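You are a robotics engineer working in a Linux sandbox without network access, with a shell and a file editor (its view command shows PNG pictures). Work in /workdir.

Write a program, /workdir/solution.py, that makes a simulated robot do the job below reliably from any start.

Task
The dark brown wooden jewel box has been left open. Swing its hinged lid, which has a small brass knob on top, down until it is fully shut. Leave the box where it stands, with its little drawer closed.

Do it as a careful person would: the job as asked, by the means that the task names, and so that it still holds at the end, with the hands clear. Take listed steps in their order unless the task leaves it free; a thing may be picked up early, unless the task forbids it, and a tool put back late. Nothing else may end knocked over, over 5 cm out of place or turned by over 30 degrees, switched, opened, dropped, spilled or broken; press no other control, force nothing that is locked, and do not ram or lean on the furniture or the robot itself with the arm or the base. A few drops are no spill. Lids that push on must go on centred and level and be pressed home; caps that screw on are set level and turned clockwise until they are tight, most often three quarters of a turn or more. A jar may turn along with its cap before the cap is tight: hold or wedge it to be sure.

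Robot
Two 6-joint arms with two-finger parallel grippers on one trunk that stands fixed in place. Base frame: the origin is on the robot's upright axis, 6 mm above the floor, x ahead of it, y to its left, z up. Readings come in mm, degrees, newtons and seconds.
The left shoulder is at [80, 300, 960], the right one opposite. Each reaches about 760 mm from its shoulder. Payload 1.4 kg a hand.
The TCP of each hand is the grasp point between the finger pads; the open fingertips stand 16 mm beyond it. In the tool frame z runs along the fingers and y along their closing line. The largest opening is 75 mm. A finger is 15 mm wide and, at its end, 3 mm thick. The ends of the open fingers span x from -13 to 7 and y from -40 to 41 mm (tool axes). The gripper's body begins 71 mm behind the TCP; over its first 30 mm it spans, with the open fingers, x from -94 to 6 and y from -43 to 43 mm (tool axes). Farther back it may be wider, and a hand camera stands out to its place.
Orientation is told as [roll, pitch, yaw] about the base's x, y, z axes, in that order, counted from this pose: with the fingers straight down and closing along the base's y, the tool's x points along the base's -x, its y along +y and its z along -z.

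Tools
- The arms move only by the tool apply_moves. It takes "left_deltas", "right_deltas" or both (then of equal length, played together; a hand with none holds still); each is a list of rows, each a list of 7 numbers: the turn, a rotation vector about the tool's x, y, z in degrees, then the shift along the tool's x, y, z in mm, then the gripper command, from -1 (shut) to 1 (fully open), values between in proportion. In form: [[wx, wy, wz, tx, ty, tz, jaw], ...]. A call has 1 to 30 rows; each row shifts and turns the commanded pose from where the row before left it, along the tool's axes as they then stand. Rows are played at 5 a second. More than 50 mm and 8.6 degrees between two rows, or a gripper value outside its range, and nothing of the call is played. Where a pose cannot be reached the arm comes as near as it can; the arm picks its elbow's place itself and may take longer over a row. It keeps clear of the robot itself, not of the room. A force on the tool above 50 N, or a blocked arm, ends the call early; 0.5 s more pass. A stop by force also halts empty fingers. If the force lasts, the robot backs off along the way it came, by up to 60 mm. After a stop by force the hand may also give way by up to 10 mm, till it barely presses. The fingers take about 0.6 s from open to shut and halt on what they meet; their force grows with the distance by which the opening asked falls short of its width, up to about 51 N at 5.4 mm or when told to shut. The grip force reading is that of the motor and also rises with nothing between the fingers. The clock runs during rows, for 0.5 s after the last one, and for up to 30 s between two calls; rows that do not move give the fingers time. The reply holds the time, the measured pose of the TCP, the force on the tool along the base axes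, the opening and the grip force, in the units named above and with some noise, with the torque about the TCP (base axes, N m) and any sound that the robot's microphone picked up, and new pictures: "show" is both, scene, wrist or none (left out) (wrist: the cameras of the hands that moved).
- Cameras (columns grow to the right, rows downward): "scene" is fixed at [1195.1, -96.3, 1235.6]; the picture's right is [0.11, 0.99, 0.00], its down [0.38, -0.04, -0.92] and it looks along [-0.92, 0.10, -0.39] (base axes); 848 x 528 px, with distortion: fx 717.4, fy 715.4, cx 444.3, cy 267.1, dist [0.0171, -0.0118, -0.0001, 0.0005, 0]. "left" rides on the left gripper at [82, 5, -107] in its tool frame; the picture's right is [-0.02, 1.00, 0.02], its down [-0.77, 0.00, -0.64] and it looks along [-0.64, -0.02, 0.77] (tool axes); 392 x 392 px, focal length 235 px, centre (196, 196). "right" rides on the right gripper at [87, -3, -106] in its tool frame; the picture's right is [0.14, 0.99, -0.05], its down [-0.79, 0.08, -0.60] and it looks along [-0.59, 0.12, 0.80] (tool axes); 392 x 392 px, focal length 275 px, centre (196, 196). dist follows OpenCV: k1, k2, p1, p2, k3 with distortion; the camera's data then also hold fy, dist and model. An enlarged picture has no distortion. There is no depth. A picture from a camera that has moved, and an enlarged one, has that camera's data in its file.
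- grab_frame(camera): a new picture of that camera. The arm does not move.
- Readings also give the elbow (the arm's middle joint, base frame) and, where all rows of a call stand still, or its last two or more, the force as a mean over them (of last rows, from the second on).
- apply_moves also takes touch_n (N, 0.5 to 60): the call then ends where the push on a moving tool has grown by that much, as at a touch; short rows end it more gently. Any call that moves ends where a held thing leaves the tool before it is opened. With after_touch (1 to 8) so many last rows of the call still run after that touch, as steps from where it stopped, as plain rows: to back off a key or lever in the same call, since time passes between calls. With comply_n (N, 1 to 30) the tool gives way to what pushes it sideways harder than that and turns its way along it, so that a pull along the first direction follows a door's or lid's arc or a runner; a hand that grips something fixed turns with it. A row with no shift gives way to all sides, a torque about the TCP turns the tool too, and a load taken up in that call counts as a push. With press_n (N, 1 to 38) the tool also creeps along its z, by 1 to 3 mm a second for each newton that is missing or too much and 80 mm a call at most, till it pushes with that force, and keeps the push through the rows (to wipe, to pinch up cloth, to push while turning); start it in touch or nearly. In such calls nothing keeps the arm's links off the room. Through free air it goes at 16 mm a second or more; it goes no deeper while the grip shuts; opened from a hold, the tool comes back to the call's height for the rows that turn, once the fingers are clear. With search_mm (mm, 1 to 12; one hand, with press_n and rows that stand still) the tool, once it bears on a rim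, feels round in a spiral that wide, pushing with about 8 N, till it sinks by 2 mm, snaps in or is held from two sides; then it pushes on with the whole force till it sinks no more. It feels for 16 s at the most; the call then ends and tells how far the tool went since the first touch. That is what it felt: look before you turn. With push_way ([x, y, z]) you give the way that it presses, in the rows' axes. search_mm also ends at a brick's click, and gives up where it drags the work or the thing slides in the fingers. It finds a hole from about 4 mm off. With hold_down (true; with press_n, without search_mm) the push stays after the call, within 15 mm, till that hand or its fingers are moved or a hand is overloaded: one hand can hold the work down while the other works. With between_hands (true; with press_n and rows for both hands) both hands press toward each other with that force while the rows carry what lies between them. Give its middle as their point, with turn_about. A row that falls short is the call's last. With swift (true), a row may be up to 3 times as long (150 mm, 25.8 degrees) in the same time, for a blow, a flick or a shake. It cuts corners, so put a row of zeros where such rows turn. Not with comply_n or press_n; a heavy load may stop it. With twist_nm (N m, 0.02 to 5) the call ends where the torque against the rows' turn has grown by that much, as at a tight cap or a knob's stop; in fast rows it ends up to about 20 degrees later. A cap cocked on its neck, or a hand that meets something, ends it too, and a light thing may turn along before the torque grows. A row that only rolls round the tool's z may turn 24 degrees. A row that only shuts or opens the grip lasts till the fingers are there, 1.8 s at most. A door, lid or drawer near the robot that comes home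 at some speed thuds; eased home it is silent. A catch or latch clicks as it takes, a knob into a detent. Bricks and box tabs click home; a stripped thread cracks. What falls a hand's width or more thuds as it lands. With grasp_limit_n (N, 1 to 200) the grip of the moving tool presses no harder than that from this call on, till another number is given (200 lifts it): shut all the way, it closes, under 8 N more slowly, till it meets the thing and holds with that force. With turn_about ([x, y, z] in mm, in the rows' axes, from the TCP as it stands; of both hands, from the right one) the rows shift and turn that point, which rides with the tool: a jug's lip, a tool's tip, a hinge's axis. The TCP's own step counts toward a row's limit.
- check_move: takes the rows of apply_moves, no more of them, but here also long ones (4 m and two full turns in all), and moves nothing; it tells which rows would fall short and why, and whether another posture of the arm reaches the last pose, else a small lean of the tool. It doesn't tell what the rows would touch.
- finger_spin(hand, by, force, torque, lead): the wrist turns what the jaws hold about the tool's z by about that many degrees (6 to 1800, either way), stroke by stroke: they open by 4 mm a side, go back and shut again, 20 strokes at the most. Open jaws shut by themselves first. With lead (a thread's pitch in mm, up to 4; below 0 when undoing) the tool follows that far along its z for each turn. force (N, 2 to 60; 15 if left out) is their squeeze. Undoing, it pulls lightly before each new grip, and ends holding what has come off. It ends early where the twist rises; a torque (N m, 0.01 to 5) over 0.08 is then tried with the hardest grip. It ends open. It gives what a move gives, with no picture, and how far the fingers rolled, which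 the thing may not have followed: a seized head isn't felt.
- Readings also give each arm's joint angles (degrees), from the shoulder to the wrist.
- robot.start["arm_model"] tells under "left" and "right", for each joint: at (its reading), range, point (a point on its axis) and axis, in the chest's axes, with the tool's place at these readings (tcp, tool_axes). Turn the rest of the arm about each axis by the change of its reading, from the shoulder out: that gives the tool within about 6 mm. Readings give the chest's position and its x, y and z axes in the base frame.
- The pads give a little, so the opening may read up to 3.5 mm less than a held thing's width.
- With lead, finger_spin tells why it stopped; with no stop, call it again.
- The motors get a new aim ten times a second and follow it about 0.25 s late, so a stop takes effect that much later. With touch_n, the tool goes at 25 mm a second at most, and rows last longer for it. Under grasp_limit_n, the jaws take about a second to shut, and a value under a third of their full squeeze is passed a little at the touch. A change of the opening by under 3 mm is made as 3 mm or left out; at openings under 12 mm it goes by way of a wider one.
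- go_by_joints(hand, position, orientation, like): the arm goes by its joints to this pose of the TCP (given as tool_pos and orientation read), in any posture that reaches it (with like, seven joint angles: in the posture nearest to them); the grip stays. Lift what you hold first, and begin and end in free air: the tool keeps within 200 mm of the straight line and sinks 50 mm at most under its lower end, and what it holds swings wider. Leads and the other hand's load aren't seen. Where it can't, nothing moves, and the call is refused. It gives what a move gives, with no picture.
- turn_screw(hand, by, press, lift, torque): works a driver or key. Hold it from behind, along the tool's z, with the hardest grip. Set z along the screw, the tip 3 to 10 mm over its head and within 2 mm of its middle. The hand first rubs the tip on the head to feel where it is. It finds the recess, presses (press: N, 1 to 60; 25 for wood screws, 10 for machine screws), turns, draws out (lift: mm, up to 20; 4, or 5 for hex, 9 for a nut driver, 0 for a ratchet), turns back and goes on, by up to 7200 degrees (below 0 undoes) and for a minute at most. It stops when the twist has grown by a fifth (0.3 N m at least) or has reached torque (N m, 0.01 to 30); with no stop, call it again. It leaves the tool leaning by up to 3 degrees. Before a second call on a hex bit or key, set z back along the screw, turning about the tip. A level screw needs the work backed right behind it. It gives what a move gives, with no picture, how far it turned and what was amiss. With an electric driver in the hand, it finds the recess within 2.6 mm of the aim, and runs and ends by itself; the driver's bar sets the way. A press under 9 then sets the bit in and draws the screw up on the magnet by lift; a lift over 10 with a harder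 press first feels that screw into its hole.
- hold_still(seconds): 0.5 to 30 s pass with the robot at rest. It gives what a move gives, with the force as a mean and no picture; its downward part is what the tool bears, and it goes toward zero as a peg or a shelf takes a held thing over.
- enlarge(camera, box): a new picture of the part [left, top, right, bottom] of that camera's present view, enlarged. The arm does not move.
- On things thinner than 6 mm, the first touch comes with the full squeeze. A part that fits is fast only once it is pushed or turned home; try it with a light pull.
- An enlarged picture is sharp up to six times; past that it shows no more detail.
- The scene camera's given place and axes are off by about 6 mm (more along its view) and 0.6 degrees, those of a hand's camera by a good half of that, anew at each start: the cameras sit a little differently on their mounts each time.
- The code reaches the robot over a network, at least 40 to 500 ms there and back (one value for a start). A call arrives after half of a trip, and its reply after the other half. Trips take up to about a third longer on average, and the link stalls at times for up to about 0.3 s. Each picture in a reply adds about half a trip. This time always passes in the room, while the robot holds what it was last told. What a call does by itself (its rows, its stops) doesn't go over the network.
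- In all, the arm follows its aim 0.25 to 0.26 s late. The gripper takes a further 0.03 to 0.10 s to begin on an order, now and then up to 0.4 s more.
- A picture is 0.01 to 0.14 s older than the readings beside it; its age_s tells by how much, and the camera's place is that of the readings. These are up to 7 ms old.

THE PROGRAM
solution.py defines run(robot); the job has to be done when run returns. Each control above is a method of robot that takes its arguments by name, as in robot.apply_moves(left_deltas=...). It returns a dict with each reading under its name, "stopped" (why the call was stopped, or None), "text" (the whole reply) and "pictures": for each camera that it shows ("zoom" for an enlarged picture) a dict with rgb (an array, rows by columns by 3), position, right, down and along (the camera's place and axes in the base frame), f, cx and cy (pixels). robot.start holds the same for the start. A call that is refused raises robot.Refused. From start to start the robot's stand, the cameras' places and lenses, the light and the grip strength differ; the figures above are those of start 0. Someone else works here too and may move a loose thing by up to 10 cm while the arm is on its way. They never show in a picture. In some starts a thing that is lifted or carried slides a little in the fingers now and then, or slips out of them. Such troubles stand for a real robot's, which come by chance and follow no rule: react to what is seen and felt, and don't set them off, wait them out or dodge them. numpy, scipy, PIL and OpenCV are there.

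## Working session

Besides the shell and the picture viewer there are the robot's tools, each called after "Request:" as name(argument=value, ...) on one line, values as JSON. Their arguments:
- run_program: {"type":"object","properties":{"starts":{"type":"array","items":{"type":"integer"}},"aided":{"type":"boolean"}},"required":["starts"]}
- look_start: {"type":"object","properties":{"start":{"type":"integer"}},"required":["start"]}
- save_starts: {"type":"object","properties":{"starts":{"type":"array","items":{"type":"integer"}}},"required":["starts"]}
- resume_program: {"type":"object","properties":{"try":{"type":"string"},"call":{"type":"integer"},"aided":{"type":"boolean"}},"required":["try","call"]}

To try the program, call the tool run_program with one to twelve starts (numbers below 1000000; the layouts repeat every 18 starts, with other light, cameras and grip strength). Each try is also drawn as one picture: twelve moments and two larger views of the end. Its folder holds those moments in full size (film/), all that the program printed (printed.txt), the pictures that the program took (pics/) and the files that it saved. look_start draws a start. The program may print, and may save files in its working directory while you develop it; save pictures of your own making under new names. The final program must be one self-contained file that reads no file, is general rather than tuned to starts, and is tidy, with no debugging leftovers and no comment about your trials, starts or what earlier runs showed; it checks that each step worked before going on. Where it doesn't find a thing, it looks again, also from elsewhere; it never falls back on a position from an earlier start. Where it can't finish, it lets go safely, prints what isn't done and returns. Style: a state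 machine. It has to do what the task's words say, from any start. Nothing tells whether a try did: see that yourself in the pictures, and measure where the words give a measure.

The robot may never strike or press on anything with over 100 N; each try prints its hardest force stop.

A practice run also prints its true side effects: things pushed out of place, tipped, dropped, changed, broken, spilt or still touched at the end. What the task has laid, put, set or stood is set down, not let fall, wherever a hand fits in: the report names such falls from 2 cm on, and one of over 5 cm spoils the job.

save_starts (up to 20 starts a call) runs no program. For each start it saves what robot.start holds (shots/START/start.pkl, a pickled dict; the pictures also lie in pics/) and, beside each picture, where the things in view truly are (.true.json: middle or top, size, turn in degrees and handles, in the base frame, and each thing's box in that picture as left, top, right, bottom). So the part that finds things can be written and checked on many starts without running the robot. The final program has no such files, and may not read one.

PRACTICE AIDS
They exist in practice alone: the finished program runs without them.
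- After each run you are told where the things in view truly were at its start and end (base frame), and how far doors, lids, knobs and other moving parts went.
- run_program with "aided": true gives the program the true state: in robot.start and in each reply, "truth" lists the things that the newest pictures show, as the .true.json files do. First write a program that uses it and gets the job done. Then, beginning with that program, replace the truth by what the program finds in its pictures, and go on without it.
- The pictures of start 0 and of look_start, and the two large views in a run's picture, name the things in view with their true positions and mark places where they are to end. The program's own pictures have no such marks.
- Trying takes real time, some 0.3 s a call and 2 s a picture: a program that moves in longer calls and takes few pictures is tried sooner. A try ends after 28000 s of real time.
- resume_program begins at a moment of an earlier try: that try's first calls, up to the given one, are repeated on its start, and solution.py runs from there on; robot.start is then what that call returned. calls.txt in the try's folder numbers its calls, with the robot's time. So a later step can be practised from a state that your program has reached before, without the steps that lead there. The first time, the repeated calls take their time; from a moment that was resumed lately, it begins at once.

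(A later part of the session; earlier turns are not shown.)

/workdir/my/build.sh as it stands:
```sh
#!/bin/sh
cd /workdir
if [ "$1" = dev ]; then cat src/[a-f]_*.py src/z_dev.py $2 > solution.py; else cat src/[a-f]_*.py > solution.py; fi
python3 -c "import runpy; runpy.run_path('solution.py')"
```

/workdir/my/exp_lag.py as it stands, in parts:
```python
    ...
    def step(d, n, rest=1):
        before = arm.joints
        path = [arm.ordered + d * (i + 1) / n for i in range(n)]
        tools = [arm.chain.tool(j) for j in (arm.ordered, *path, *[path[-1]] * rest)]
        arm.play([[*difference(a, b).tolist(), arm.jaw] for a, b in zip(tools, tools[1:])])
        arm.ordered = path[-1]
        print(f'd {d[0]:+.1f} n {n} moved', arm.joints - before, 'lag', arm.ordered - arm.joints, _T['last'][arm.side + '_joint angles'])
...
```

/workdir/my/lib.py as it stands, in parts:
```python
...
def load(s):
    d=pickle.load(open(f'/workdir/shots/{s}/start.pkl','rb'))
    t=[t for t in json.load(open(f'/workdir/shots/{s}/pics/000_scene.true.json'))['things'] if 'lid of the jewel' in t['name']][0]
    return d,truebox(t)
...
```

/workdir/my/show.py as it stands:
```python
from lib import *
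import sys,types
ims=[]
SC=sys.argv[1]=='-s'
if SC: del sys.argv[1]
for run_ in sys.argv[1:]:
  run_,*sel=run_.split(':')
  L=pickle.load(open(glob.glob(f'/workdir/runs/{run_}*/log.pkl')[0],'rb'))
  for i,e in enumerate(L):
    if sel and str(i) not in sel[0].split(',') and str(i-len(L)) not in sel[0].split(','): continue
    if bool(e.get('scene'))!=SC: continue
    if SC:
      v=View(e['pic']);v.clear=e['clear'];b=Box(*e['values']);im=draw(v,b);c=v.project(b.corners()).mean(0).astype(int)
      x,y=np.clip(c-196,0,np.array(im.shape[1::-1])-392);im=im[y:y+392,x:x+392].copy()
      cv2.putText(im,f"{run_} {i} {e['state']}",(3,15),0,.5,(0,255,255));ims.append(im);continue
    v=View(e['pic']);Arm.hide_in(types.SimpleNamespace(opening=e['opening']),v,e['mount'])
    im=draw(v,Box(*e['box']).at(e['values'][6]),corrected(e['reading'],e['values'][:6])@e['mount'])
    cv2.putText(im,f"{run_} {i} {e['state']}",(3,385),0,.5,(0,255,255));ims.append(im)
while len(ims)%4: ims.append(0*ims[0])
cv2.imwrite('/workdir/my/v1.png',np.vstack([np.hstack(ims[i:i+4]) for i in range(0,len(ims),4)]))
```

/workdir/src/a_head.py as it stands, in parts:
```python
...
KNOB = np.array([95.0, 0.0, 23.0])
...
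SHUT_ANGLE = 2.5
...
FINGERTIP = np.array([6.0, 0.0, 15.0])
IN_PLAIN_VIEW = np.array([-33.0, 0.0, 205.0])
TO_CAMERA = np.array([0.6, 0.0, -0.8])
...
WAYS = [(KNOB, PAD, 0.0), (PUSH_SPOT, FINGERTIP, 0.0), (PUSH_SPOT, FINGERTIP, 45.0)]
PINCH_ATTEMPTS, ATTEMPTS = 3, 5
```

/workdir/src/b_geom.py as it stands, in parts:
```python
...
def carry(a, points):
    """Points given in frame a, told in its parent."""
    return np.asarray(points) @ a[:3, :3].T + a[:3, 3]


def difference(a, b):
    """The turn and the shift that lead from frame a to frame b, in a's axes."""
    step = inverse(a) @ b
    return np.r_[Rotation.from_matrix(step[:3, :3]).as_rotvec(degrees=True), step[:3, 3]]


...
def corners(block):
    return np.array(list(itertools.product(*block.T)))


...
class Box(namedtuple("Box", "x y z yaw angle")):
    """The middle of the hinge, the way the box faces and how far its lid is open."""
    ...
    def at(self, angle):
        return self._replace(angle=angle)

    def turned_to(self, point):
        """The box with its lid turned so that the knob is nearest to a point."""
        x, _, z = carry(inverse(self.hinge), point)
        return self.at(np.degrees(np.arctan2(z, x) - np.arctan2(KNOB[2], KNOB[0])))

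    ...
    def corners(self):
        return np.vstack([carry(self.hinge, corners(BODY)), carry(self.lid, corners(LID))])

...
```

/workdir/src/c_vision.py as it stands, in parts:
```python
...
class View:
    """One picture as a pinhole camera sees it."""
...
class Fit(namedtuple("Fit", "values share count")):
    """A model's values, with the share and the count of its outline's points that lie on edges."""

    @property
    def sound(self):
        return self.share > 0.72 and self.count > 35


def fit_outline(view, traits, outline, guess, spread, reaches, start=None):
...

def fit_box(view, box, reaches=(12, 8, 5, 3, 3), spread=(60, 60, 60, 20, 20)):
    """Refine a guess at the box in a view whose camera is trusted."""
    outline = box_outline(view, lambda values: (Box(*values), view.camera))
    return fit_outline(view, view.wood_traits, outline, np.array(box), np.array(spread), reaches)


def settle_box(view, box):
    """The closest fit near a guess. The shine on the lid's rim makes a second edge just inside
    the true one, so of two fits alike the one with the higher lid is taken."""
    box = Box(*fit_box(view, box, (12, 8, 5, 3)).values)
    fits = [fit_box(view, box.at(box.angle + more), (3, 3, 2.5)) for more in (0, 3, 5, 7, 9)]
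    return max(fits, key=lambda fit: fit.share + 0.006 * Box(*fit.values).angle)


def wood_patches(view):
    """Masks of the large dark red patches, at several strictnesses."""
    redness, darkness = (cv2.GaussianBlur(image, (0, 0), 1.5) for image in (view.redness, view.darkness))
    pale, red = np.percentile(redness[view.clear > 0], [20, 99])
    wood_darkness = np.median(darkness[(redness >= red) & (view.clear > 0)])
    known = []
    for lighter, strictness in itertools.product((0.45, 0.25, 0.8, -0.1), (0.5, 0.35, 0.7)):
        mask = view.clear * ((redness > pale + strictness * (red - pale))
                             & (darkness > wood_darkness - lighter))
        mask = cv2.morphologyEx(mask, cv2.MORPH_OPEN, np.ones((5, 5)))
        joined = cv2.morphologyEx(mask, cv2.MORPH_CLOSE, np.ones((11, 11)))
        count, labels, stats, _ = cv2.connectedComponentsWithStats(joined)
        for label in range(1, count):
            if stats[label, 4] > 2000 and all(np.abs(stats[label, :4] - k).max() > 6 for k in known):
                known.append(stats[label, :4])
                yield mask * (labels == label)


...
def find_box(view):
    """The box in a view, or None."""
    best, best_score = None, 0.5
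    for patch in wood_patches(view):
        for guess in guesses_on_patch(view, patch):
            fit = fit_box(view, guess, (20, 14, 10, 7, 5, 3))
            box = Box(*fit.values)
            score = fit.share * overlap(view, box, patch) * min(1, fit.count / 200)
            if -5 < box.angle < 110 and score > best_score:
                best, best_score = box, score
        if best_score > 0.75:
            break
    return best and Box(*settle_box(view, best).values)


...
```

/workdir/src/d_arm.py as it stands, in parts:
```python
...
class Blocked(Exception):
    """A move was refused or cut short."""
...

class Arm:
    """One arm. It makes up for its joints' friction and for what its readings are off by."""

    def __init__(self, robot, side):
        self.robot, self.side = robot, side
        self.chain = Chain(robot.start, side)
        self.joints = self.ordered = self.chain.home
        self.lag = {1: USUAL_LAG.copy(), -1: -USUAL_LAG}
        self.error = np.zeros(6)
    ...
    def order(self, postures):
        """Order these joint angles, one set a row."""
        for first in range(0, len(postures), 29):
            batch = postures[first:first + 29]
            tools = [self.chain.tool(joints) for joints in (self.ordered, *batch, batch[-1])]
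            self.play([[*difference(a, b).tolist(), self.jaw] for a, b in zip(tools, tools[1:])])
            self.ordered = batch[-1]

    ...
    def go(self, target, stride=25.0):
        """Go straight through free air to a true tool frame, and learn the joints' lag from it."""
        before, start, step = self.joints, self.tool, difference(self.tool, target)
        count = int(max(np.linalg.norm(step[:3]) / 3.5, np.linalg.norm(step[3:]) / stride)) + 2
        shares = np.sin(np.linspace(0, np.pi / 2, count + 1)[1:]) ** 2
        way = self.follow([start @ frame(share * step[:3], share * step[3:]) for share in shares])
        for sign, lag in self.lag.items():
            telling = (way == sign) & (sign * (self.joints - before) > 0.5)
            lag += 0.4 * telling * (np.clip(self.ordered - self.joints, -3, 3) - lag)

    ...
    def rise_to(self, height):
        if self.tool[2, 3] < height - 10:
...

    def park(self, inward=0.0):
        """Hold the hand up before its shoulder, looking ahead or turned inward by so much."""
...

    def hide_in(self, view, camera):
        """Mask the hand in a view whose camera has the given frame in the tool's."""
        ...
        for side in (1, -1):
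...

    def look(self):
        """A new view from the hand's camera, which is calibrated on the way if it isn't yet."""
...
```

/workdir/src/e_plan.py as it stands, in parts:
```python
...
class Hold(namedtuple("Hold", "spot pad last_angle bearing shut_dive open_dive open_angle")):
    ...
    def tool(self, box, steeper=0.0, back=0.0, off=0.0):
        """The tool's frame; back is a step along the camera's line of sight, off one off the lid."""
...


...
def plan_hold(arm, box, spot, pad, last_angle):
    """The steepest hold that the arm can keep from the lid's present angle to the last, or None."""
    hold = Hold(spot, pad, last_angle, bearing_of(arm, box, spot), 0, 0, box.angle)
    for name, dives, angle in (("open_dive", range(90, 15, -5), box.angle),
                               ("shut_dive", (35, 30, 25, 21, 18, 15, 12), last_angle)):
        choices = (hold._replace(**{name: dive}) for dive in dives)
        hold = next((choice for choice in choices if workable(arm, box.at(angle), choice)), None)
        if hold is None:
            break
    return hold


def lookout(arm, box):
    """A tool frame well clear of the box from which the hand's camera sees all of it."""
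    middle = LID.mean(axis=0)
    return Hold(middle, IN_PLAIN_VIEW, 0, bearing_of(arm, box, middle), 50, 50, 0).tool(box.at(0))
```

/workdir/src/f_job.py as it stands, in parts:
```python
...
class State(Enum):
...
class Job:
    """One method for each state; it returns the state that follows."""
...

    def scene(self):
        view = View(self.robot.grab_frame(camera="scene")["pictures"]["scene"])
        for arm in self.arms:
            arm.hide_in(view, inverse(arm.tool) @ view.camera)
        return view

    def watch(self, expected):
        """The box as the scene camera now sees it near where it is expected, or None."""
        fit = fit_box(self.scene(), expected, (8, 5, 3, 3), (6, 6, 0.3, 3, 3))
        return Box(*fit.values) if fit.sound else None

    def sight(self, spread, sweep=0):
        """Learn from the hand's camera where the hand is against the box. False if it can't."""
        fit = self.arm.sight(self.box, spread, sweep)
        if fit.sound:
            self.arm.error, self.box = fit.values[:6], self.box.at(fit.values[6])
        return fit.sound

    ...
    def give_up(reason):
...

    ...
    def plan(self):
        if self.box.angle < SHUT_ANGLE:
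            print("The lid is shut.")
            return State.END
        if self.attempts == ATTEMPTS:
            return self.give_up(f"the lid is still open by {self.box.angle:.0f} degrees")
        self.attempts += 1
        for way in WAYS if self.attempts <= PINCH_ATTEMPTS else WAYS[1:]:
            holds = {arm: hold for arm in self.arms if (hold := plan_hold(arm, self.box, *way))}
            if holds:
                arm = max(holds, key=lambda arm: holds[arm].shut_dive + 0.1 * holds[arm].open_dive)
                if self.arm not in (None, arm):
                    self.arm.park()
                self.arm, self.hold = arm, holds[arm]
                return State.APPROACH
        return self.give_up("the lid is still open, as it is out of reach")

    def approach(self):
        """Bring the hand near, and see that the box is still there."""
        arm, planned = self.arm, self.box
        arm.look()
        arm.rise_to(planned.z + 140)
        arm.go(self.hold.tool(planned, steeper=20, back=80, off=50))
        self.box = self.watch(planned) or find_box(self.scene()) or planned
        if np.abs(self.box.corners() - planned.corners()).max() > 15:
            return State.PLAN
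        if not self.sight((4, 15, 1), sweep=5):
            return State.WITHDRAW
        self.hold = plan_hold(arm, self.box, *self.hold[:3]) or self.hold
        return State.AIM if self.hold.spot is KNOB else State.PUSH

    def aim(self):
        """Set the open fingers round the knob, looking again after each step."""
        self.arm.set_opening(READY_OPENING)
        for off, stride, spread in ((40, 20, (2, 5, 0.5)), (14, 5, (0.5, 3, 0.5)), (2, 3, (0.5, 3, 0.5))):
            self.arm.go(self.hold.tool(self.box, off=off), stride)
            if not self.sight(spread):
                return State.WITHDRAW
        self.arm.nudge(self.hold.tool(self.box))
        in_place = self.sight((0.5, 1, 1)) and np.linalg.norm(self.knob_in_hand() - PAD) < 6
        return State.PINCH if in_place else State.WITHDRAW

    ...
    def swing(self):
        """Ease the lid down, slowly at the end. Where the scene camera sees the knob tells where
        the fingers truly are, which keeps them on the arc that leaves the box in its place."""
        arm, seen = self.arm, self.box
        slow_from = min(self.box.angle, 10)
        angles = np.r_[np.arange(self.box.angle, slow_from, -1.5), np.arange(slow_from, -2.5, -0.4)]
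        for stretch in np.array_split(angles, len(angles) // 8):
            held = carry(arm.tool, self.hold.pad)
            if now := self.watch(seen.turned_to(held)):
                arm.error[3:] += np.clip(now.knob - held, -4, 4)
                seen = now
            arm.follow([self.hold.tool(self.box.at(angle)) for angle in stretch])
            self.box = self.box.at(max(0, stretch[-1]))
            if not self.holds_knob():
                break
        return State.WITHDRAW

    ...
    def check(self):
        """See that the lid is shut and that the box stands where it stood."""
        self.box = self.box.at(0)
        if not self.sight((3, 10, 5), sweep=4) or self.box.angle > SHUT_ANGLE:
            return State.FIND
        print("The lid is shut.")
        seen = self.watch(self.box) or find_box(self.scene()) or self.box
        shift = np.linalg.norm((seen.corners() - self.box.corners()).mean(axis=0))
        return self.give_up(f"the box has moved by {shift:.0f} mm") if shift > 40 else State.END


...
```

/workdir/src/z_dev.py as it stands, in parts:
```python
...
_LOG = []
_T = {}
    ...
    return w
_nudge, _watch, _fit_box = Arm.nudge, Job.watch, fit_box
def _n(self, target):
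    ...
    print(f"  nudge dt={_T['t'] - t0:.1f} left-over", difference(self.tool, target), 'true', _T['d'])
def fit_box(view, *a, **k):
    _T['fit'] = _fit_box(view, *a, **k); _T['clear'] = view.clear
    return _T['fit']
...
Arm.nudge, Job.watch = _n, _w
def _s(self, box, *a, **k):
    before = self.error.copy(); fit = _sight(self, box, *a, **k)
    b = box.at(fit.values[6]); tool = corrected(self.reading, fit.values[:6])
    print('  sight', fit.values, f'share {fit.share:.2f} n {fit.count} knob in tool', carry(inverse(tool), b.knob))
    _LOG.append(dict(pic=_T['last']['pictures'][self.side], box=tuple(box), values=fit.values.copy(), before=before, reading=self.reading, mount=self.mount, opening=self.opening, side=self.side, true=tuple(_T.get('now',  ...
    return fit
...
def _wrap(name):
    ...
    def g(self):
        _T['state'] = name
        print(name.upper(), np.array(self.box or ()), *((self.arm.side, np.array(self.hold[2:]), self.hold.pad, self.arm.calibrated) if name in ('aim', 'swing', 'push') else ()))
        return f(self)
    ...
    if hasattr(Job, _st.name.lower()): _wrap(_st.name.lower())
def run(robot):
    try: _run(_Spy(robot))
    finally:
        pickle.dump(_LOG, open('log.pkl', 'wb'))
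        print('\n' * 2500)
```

```bash
cd /workdir && python3 - <<'EOF'
def sub(path, old, new):
    s=open(path).read(); assert s.count(old)==1,(path,old); open(path,'w').write(s.replace(old,new))
s=open('src/c_vision.py').read()
a=s.index('def settle_box'); b=s.index('def wood_patches')
s=s[:a]+'''def best_of(fits):
    """The shine on the lid's rim makes a second edge just inside the true one, so of two fits
    alike the one with the higher lid is taken."""
    return max(fits, key=lambda fit: fit.share + 0.006 * Box(*fit.values).angle)


def settle_box(view, rough):
    """The box that fits best near a rough guess."""
    box = Box(*fit_box(view, rough, (12, 8, 5, 3)).values)
    return Box(*best_of(fit_box(view, box.at(box.angle + more), (3, 3, 2.5))
                        for more in (0, 3, 5, 7, 9)).values)


def track_box(view, expected):
    """The box if it is seen within some millimetres of where it is expected, else None."""
    fit = best_of(fit_box(view, expected, reaches, (6, 6, 0.3, 3, 3))
                  for reaches in ((3, 3, 2.5), (10, 6, 3, 2.5)))
    return Box(*fit.values) if fit.sound else None


'''+s[b:]
s=s.replace('def fit_box(view, box, reaches=(12, 8, 5, 3, 3), spread','def fit_box(view, box, reaches, spread')
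open('src/c_vision.py','w').write(s)

sub('src/a_head.py','[-33.0, 0.0, 205.0]','[-55.0, 0.0, 220.0]')
sub('src/e_plan.py','(35, 30, 25, 21, 18, 15, 12)','(35, 30, 25, 21, 18, 15, 12, 9)')
sub('src/e_plan.py','''def lookout(arm, box):''','''def best_plan(arms, box, ways):
    """The arm and the hold for the first of the ways that is within reach, or two Nones."""
    for way in ways:
        plans = [(arm, hold) for arm in arms if (hold := plan_hold(arm, box, *way))]
        if plans:
            return max(plans, key=lambda plan: (plan[1].shut_dive, plan[1].open_dive))
    return None, None


def lookout(arm, box):''')
sub('src/d_arm.py','''        """Order these joint angles, one set a row."""
        for first in range(0, len(postures), 29):
            batch = postures[first:first + 29]
''','''        """Order these joint angles, one set a row, with more rows where a step is long."""
        path = []
        for a, b in zip([self.ordered, *postures], postures):
            count = rows_needed(difference(self.chain.tool(a), self.chain.tool(b)), 6.5, 42)
            path.extend(np.linspace(a, b, count + 1)[1:])
        for first in range(0, len(path), 29):
            batch = path[first:first + 29]
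''')
sub('src/d_arm.py','''        count = int(max(np.linalg.norm(step[:3]) / 3.5, np.linalg.norm(step[3:]) / stride)) + 2
        shares = np.sin(np.linspace(0, np.pi / 2, count + 1)[1:]) ** 2
''','''        shares = np.sin(np.linspace(0, np.pi / 2, rows_needed(step, 3.5, stride) + 2)[1:]) ** 2
''')
sub('src/d_arm.py','''class Arm:''','''def rows_needed(step, turn_a_row, shift_a_row):
    return int(max(np.linalg.norm(step[:3]) / turn_a_row, np.linalg.norm(step[3:]) / shift_a_row)) + 1


class Arm:''')

f='src/f_job.py'
s=open(f).read()
a=s.index('    def watch(self'); b=s.index('    def sight(self')
s=s[:a]+'''    def relocate(self, expected):
        """The box as the scene camera now sees it, or as expected if that camera doesn't."""
        view = self.scene()
        return track_box(view, expected) or find_box(view) or expected

'''+s[b:]
a=s.index('        self.attempts += 1'); b=s.index('    def aim(self')
s=s[:a]+'''        self.attempts += 1
        arm, self.hold = best_plan(self.arms, self.box, self.ways)
        if arm is None:
            return self.give_up("the lid is still open, as it is out of reach")
        if self.arm not in (None, arm):
            self.arm.park()
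        self.arm = arm
        return State.APPROACH

    def approach(self):
        """Bring the hand near, and see that the box is still there and truly within reach."""
        arm, planned = self.arm, self.box
        arm.look()
        arm.rise_to(planned.z + 140)
        arm.go(self.hold.tool(planned, steeper=20, back=80, off=50))
        self.box = self.relocate(planned)
        if np.abs(self.box.corners() - planned.corners()).max() > 15:
            return State.PLAN
        if not self.sight((4, 15, 1), sweep=5):
            return State.WITHDRAW
        self.hold = best_plan([arm], self.box, self.ways)[1]
        if self.hold is None:
            return State.PLAN
        if self.hold.spot is KNOB:
            return State.AIM
        other, hold = best_plan(self.arms, self.box, self.ways)
        return State.PLAN if hold.spot is KNOB else State.PUSH

'''+s[b:]
s=s.replace('''        other, hold = best_plan(self.arms, self.box, self.ways)
        return State.PLAN if hold.spot is KNOB else State.PUSH
''','''        other_hand_can_pinch = best_plan(self.arms, self.box, self.ways)[1].spot is KNOB
        return State.PLAN if other_hand_can_pinch else State.PUSH
''')
s=s.replace('''    def scene(self):''','''    @property
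    def ways(self):
        return WAYS if self.attempts <= PINCH_ATTEMPTS else WAYS[1:]

    def scene(self):''')
s=s.replace('''        slow_from = min(self.box.angle, 10)
        angles = np.r_[np.arange(self.box.angle, slow_from, -1.5), np.arange(slow_from, -2.5, -0.4)]
''','''        angles = [self.box.angle]
        while angles[-1] > -2:
            angles.append(angles[-1] - np.clip(0.08 * angles[-1], 0.2, 1.5))
''')
s=s.replace("if now := self.watch(seen.turned_to(held)):","if now := track_box(self.scene(), seen.turned_to(held)):").replace("held, -4, 4)","held, -2.5, 2.5)")
a=s.index('        self.box = self.box.at(0)\n        if not self.sight'); b=s.index('def run(robot)')
s=s[:a]+'''        self.box = shut = self.box.at(0)
        seen = track_box(self.scene(), shut) or shut
        if not self.sight((3, 10, 5), sweep=3) or max(self.box.angle, seen.angle) > SHUT_ANGLE:
            return State.FIND
        print("The lid is shut.")
        shift = np.linalg.norm((self.relocate(shut).corners() - shut.corners()).mean(axis=0))
        return self.give_up(f"the box has moved by {shift:.0f} mm") if shift > 40 else State.END


'''+s[b:]
open(f,'w').write(s)

s=open('src/z_dev.py').read()
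a=s.index('def fit_box(view'); b=s.index('def _s(self')
s=s[:a]+'''def best_of(fits):
    _T['fit'] = _best_of(fits)
    return _T['fit']
def track_box(view, expected):
    self = _T['job']
    b = _track(view, expected); f = _T['fit']; _T.setdefault('scene0', self.box.at(0))
    print('  watch', f.values - _T['scene0'], f'exp {expected.angle:.1f} share {f.share:.2f} n {f.count}', 'true', _T['d'], 'knob-held', Box(*f.values).knob - carry(self.arm.tool, self.hold.pad))
    _LOG.append(dict(pic=_T['last']['pictures']['scene'], scene=True, box=tuple(expected), values=f.values, clear=view.clear, state=_T.get('state'), d=_T['d'], scene0=tuple(_T['scene0'])))
    return b
Arm.nudge = _n
'''+s[b:]
s=s.replace("_nudge, _watch, _fit_box = Arm.nudge, Job.watch, fit_box","_nudge, _track, _best_of = Arm.nudge, track_box, best_of").replace("_T['state'] = name","_T['state'] = name; _T['job'] = self")
open('src/z_dev.py','w').write(s)
EOF
sed -i 's#runs/{run_}\*/log.pkl#runs/{run_}/log.pkl#' my/show.py
sh my/build.sh dev && cd my && cat > t_handfind.py <<'EOF'
from lib import *
import sys,time,types
for pat in sys.argv[1:]:
  for f in sorted(glob.glob(f'/workdir/runs/{pat}*/log.pkl')):
    for e in pickle.load(open(f,'rb')):
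        if e['state'] not in('approach','check'): continue
        v=View(e['pic']);t0=time.time()
        if e.get('scene'):
            v.clear=e['clear'];t=np.array(e['values'])
        else:
            v.camera=e['reading']@e['mount'];Arm.hide_in(types.SimpleNamespace(opening=e['opening']),v,e['mount']);t=np.array(e['true'])
        b=find_box(v)
        print(f.split('/')[-2],e['state'],'scene' if e.get('scene') else 'hand',b and (np.array(b)-t,fit_box(v,b,(3,))[1:]),round(time.time()-t0,1))
EOF
OMP_NUM_THREADS=1 python3 t_handfind.py 012 013
```

```text
Traceback (most recent call last):
  File "/workdir/my/t_handfind.py", line 12, in <module>
    b=find_box(v)
  File "<string>", line 372, in find_box
AttributeError: 'Box' object has no attribute 'values'
```

```bash
cd /workdir && sed -i 's/return best and Box(\*settle_box(view, best).values)/return best and settle_box(view, best)/' src/c_vision.py && sh my/build.sh dev && cd my && OMP_NUM_THREADS=1 python3 t_handfind.py 012 013
```

```text
012_start0 approach scene (array([ 0., -0.,  0., -0.,  0.]), (np.float64(0.9414225941422594), 225)) 1.0
012_start0 approach hand None 2.6
012_start0 check hand (array([ 87.6, -74.3,  -4.2, 183. ,  -0.7]), (np.float64(0.9117647058823529), 186)) 0.9
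012_start0 check scene None 5.8
013_start1 approach scene (array([-0.,  0., -0.,  0., -0.]), (np.float64(0.9666666666666667), 261)) 3.3
013_start1 approach hand (array([ 5.6, -3.7,  2.4,  9.7, 10.6]), (np.float64(0.7586206896551724), 154)) 2.1
013_start1 check hand (array([11.9,  3.9,  8.6, -3.2,  0. ]), (np.float64(0.85), 153)) 2.4
013_start1 check scene (array([-0.2,  0.9, -2.1, -3.3,  6.7]), (np.float64(0.8227272727272728), 181)) 3.5
013_start10 approach scene (array([-0.1,  0. , -0. ,  0. , -0. ]), (np.float64(0.8746438746438746), 307)) 4.1
013_start10 approach hand None 0.9
013_start10 check hand (array([ 74.8, -90.1,  -7.2, 181. ,  -1.9]), (np.float64(0.9753086419753086), 158)) 1.9
013_start10 check scene (array([ 71.1, -85.2,  -0.9, 180.2,   0.8]), (np.float64(1.0), 172)) 5.8
013_start14 approach scene (array([ 0. , -0.1,  0. ,  0.1,  0.1]), (np.float64(0.9621848739495799), 229)) 4.9
013_start14 approach hand None 0.8
013_start14 check hand (array([ 74.6, -83.1,  -9.4, 176.1,   0.5]), (np.float64(0.8920863309352518), 124)) 2.4
013_start14 check scene None 1.5
013_start41 approach scene (array([-0., -0.,  0.,  0., -0.]), (np.float64(0.9861111111111112), 284)) 1.1
013_start41 approach hand None 0.8
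013_start41 check hand (array([ 54.3, -83.6,   7. , 171.5,   1.6]), (np.float64(0.7551020408163265), 148)) 1.8
013_start41 check scene (array([ 84.1, -72.9,   0.3, 179.5,  -0.3]), (np.float64(1.0), 127)) 4.0
013_start5 approach scene (array([-0. ,  0.1, -0. , -0. ,  0. ]), (np.float64(0.9851485148514851), 398)) 2.6
013_start5 approach hand (array([  2.8,   1.1, -21.1,   1.8,  -4.4]), (np.float64(1.0), 134)) 2.5
013_start5 check hand (array([-3.1, 15.4, -9. ,  0. , -2.7]), (np.float64(0.9601593625498008), 241)) 0.9
013_start5 check scene (array([ 84.6, -74.3,   0.8, 180.1,  -0.2]), (np.float64(1.0), 210)) 1.0
```

```bash
cd /workdir && sed -i 's/for more in (0, 3, 5, 7, 9)/for more in (-6, 0, 3, 5, 7, 9)/' src/c_vision.py && cat > my/exp_blind.py <<'EOF'

_scene, _look = Job.scene, Arm.look
def _blind(self):
    v = _scene(self); v.clear[250:] = 0
    return v
def _lk(self):
    v = _look(self)
    if _T['state'] == 'search':
        _LOG.append(dict(pic=_T['last']['pictures'][self.side], box=tuple(_T['now']), values=np.r_[np.zeros(6), _T['now'].angle], reading=self.reading, mount=self.mount, opening=self.opening, side=self.side, true=tuple(_T['now']), state='search'))
    return v
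Job.scene, Arm.look = _blind, _lk
EOF
sh my/build.sh dev my/exp_blind.py
```

```text
(no output)
```

Request:
run_program(starts=[2,6], aided=true)

```text
start 2: the program ran to its end; ended at 68 s after 49 calls; force stops 0; side effects: none; picture: runs/014_start2/film.png
truly, at the start (base frame, mm): lid of the jewel box middle [673.0, 85.0, 898.0], turned to 76.2 degrees (shut 0.0, open 100.0); large pearl bead middle [424.0, 402.0, 766.0], turned -118.0 degrees; large pearl bead middle [452.0, 394.0, 766.0], turned 41.0 degrees; large pearl bead middle [445.0, 411.0, 766.0], turned 147.0 degrees; large pearl bead middle [427.0, 420.0, 766.0], turned 73.0 degrees; large pearl bead middle [438.0, 421.0, 766.0], turned -66.0 degrees; pearl dish middle [444.0, 417.0, 769.0], turned -39.0 degrees; large pearl bead middle [450.0, 421.0, 766.0], turned -101.0 degrees; large pearl bead middle [432.0, 431.0, 766.0], turned -1.0 degrees; large pearl bead middle [444.0, 431.0, 766.0], turned 34.0 degrees; large pearl bead middle [469.0, 419.0, 766.0], turned -114.0 degrees; large pearl bead middle [456.0, 432.0, 766.0], turned -3.0 degrees; large pearl bead middle [438.0, 441.0, 766.0], turned 108.0 degrees; large pearl bead middle [452.0, 451.0, 766.0], turned 160.0 degrees; faceted bead middle [607.0, 336.0, 762.0], turned 0.0 degrees; tare key of the scale middle [307.0, 508.0, 775.0], slid to -0.0 (shut 0.0, open 2.0)
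truly, at the end (base frame, mm): lid of the jewel box middle [705.0, 58.0, 848.0], turned to -0.0 degrees (shut 0.0, open 100.0); jewel box middle [705.0, 58.0, 799.0], turned 51.0 degrees; drawer of the jewel box middle [717.0, 48.0, 775.0], slid to 0.0 (shut 0.0, open 70.0); beading line middle [658.0, 282.0, 759.0]; small crystal bead middle [673.0, 280.0, 759.0], turned 88.0 degrees; small crystal bead middle [678.0, 281.0, 759.0], turned 116.0 degrees; pearl bead middle [686.0, 283.0, 760.0], turned 72.0 degrees; crystal bead middle [679.0, 288.0, 760.0], turned 44.0 degrees; crystal bead middle [694.0, 283.0, 760.0], turned 106.0 degrees; pearl bead middle [670.0, 305.0, 762.0], turned -31.0 degrees; faceted bead middle [607.0, 336.0, 762.0], turned 0.0 degrees; speckled bead middle [665.0, 313.0, 763.0], turned -122.0 degrees; pearl bead middle [702.0, 286.0, 760.0], turned 121.0 degrees; speckled bead middle [677.0, 311.0, 763.0], turned -92.0 degrees; small crystal bead middle [657.0, 326.0, 760.0], turned -33.0 degrees; speckled bead middle [710.0, 290.0, 761.0], turned 95.0 degrees
truly, parts that move: lid of the jewel box turns from 0 (shut) to 100 (open) degrees: 76.2 at the start, -0 to 76.2 on the way, -0 at the end; tare key of the scale slides from 0 (shut) to 2 (open) mm: -0 at the start, -0 to -0 on the way, -0 at the end; drawer of the jewel box slides from 0 (shut) to 70 (open) mm: 0 at the start, 0 to 0 on the way, 0 at the end

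start 6: the program ran to its end; ended at 70 s after 49 calls; force stops 0; side effects: none; picture: runs/014_start6/film.png
truly, at the start (base frame, mm): lid of the jewel box middle [667.0, -18.0, 884.0], turned to 84.2 degrees (shut 0.0, open 100.0); large pearl bead middle [484.0, 344.0, 752.0], turned 0.0 degrees; large pearl bead middle [493.0, 326.0, 752.0], turned 37.0 degrees; large pearl bead middle [485.0, 355.0, 752.0], turned 37.0 degrees; large pearl bead middle [494.0, 338.0, 752.0], turned 111.0 degrees; large pearl bead middle [495.0, 349.0, 752.0], turned -101.0 degrees; pearl dish middle [497.0, 342.0, 755.0], turned -74.0 degrees; large pearl bead middle [495.0, 361.0, 752.0], turned -37.0 degrees; large pearl bead middle [505.0, 343.0, 752.0], turned -138.0 degrees; large pearl bead middle [505.0, 354.0, 752.0], turned 0.0 degrees; large pearl bead middle [514.0, 335.0, 752.0], turned -175.0 degrees; large pearl bead middle [506.0, 366.0, 752.0], turned 74.0 degrees; large pearl bead middle [515.0, 348.0, 752.0], turned -37.0 degrees; large pearl bead middle [516.0, 360.0, 752.0], turned 148.0 degrees; tare key of the scale middle [382.0, 454.0, 761.0], slid to -0.0 (shut 0.0, open 2.0); power key of the scale middle [334.0, 508.0, 761.0], slid to -0.0 (shut 0.0, open 2.0)
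truly, at the end (base frame, mm): lid of the jewel box middle [697.0, -63.0, 834.0], turned to -0.0 degrees (shut 0.0, open 100.0); jewel box middle [697.0, -63.0, 785.0], turned 40.0 degrees; drawer of the jewel box middle [707.0, -75.0, 761.0], slid to 0.0 (shut 0.0, open 70.0); large pearl bead middle [484.0, 344.0, 752.0], turned 0.0 degrees; large pearl bead middle [494.0, 338.0, 752.0], turned 111.0 degrees; tare key of the scale middle [382.0, 454.0, 761.0], slid to -0.0 (shut 0.0, open 2.0); pearl dish middle [497.0, 342.0, 755.0], turned -74.0 degrees; large pearl bead middle [505.0, 343.0, 752.0], turned -138.0 degrees; large pearl bead middle [515.0, 348.0, 752.0], turned -37.0 degrees; large pearl bead middle [516.0, 360.0, 752.0], turned 148.0 degrees; power key of the scale middle [334.0, 508.0, 761.0], slid to -0.0 (shut 0.0, open 2.0); bead scale middle [393.0, 512.0, 754.0], turned -49.0 degrees; sorting dish middle [576.0, 467.0, 755.0], turned -57.0 degrees; weighing cup middle [498.0, 591.0, 765.0], turned -49.0 degrees; flower pendant middle [777.0, 119.0, 747.0], turned -49.0 degrees; pearl bead middle [718.0, 170.0, 746.0], turned 57.0 degrees
truly, parts that move: lid of the jewel box turns from 0 (shut) to 100 (open) degrees: 84.2 at the start, -0 to 84.2 on the way, -0 at the end; tare key of the scale slides from 0 (shut) to 2 (open) mm: -0 at the start, -0 to -0 on the way, -0 at the end; power key of the scale slides from 0 (shut) to 2 (open) mm: -0 at the start, -0 to -0 on the way, -0 at the end; drawer of the jewel box slides from 0 (shut) to 70 (open) mm: 0 at the start, 0 to 0 on the way, 0 at the end
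```

```bash
cd /workdir && python3 my/sum.py 014; grep -h '^[A-Z]' runs/014*/printed.txt | tr -s ' '; cd my; python3 show.py 014_start2:0,1,2,3 014_start6:0,1,2,3
```

```text
014_start2 plan appr aim pinc swin with chec
   left [ 0. 16.7 18. 90. 85.6] [-0.5 0. 7.2] True
   sight 97/110 97/83 99/78 100/67 98/64 99/257
   watch 0/0 0/0 0/0 0/0 0/0 0/0 0/0 0/0 0/0 0/0 0/0 0/0 0/0 0/0
   maxshift 7 end [-6.  4.  0.  0. -0.] angle 76.2->76.2] grip ['13.6', '7.0'] seen 0. | HEARD thud | HEARD thud | The lid is shut.
014_start6 plan appr aim pinc swin with chec
   right [ 0. 64.7 35. 35. 85.4] [ 0.7 -0. 8.2] True
   sight 98/121 92/83 91/95 95/111 93/111 98/174
   watch 0/0 0/0 0/0 0/0 0/0 0/0 0/0 0/0 0/0 0/0 0/0 0/0 0/0 0/0
   maxshift 7 end [-7.  -2.   0.  -1.6 -0. ] angle 84.2->84.2] grip ['13.6', '6.9'] seen 0. | The lid is shut.
FIND []
SEARCH []
PLAN [670.6 80.9 842.8 -38.8 86.9]
APPROACH [670.6 80.9 842.8 -38.8 86.9]
AIM [670.6 80.9 842.8 -38.8 85.6] left [ 0. 16.7 18. 90. 85.6] [0. 0. 8.] True
PINCH [670.6 80.9 842.8 -38.8 85.4]
SWING [670.6 80.9 842.8 -38.8 85.4] left [ 0. 16.7 18. 90. 85.6] [-0.5 0. 7.2] True
WITHDRAW [670.6 80.9 842.8 -38.8 0. ]
CHECK [670.6 80.9 842.8 -38.8 0. ]
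The lid is shut.
FIND []
SEARCH []
PLAN [677.2 -22.2 837.4 -47.8 89.1]
APPROACH [677.2 -22.2 837.4 -47.8 89.1]
AIM [677.2 -22.2 837.4 -47.8 85.4] right [ 0. 64.7 35. 35. 85.4] [0. 0. 8.] True
PINCH [677.2 -22.2 837.4 -47.8 84.2]
SWING [677.2 -22.2 837.4 -47.8 84.2] right [ 0. 64.7 35. 35. 85.4] [ 0.7 -0. 8.2] True
WITHDRAW [677.2 -22.2 837.4 -47.8 0. ]
CHECK [677.2 -22.2 837.4 -47.8 0. ]
The lid is shut.
```

View /workdir/my/v1.png

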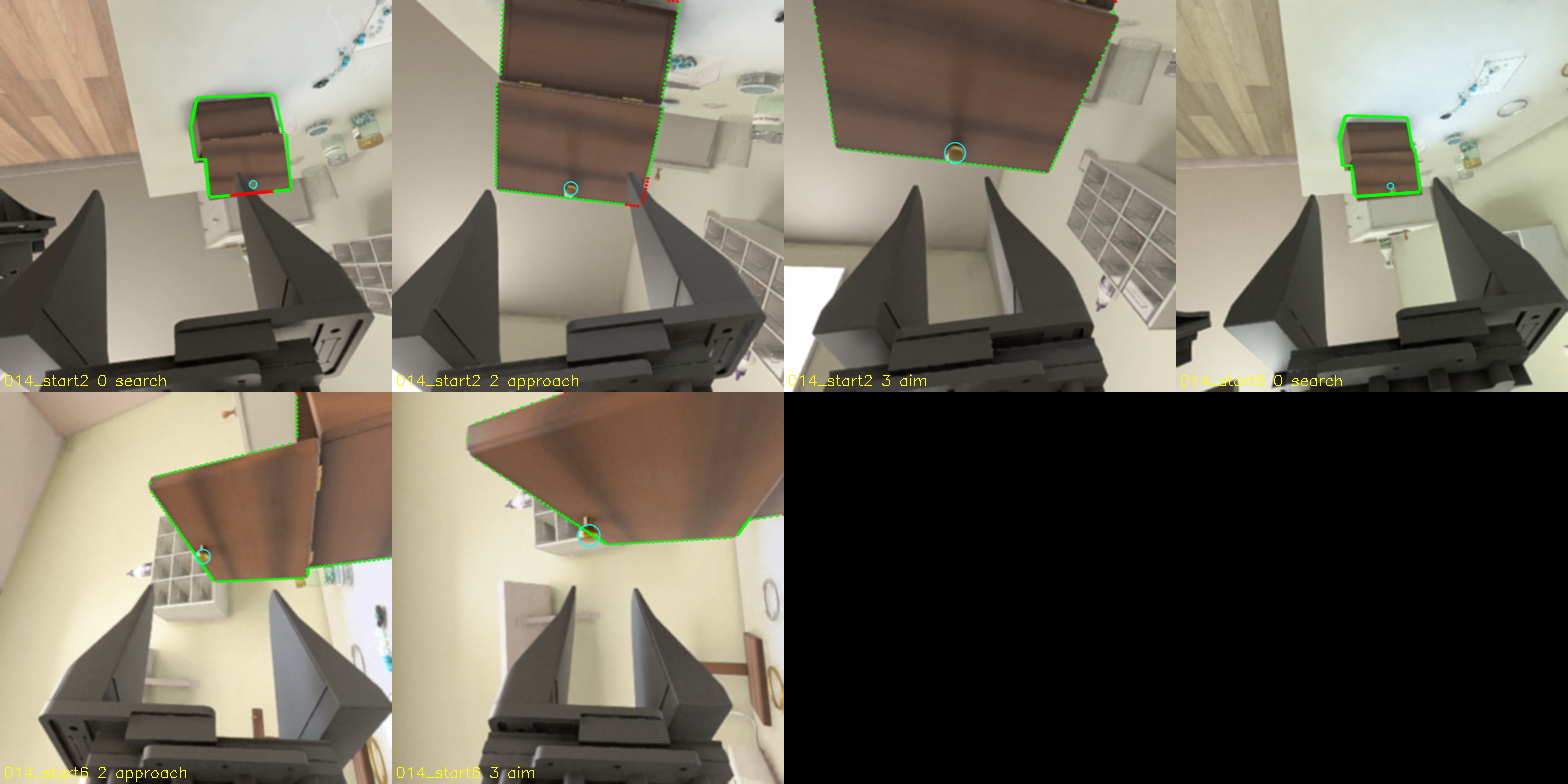

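```bash
cd /workdir && sed -i 's/while angles\[-1\] > -2:/while angles[-1] > -2 * self.attempts:/' src/f_job.py && cat > my/exp_faults.py <<'EOF'

_find, _pinch, _aim0 = Job.find, Job.pinch, Job.aim
def _which():
    return {656: 'push', 695: 'push', 661: 'moved', 669: 'miss', 613: 'blocked'}[int(_T['first'].x)]
def _fi(self):
    global PINCH_ATTEMPTS
    st = _find(self); print('  scenario', _which())
    if _which() == 'push': PINCH_ATTEMPTS = 0
    if _which() == 'moved' and self.attempts == 0: self.box = self.box._replace(x=self.box.x - 10, y=self.box.y - 90)
    return st
def _pi(self):
    if _which() == 'miss' and self.attempts == 1: self.arm.go(self.hold.tool(self.box, off=22), 5)
    return _pinch(self)
def _ai(self):
    st = _aim0(self)
    if _which() == 'blocked' and self.attempts == 1: raise Blocked('test')
    return st
Job.find, Job.pinch, Job.aim = _fi, _pi, _ai
EOF
sh my/build.sh dev my/exp_faults.py
```

```text
(no output)
```

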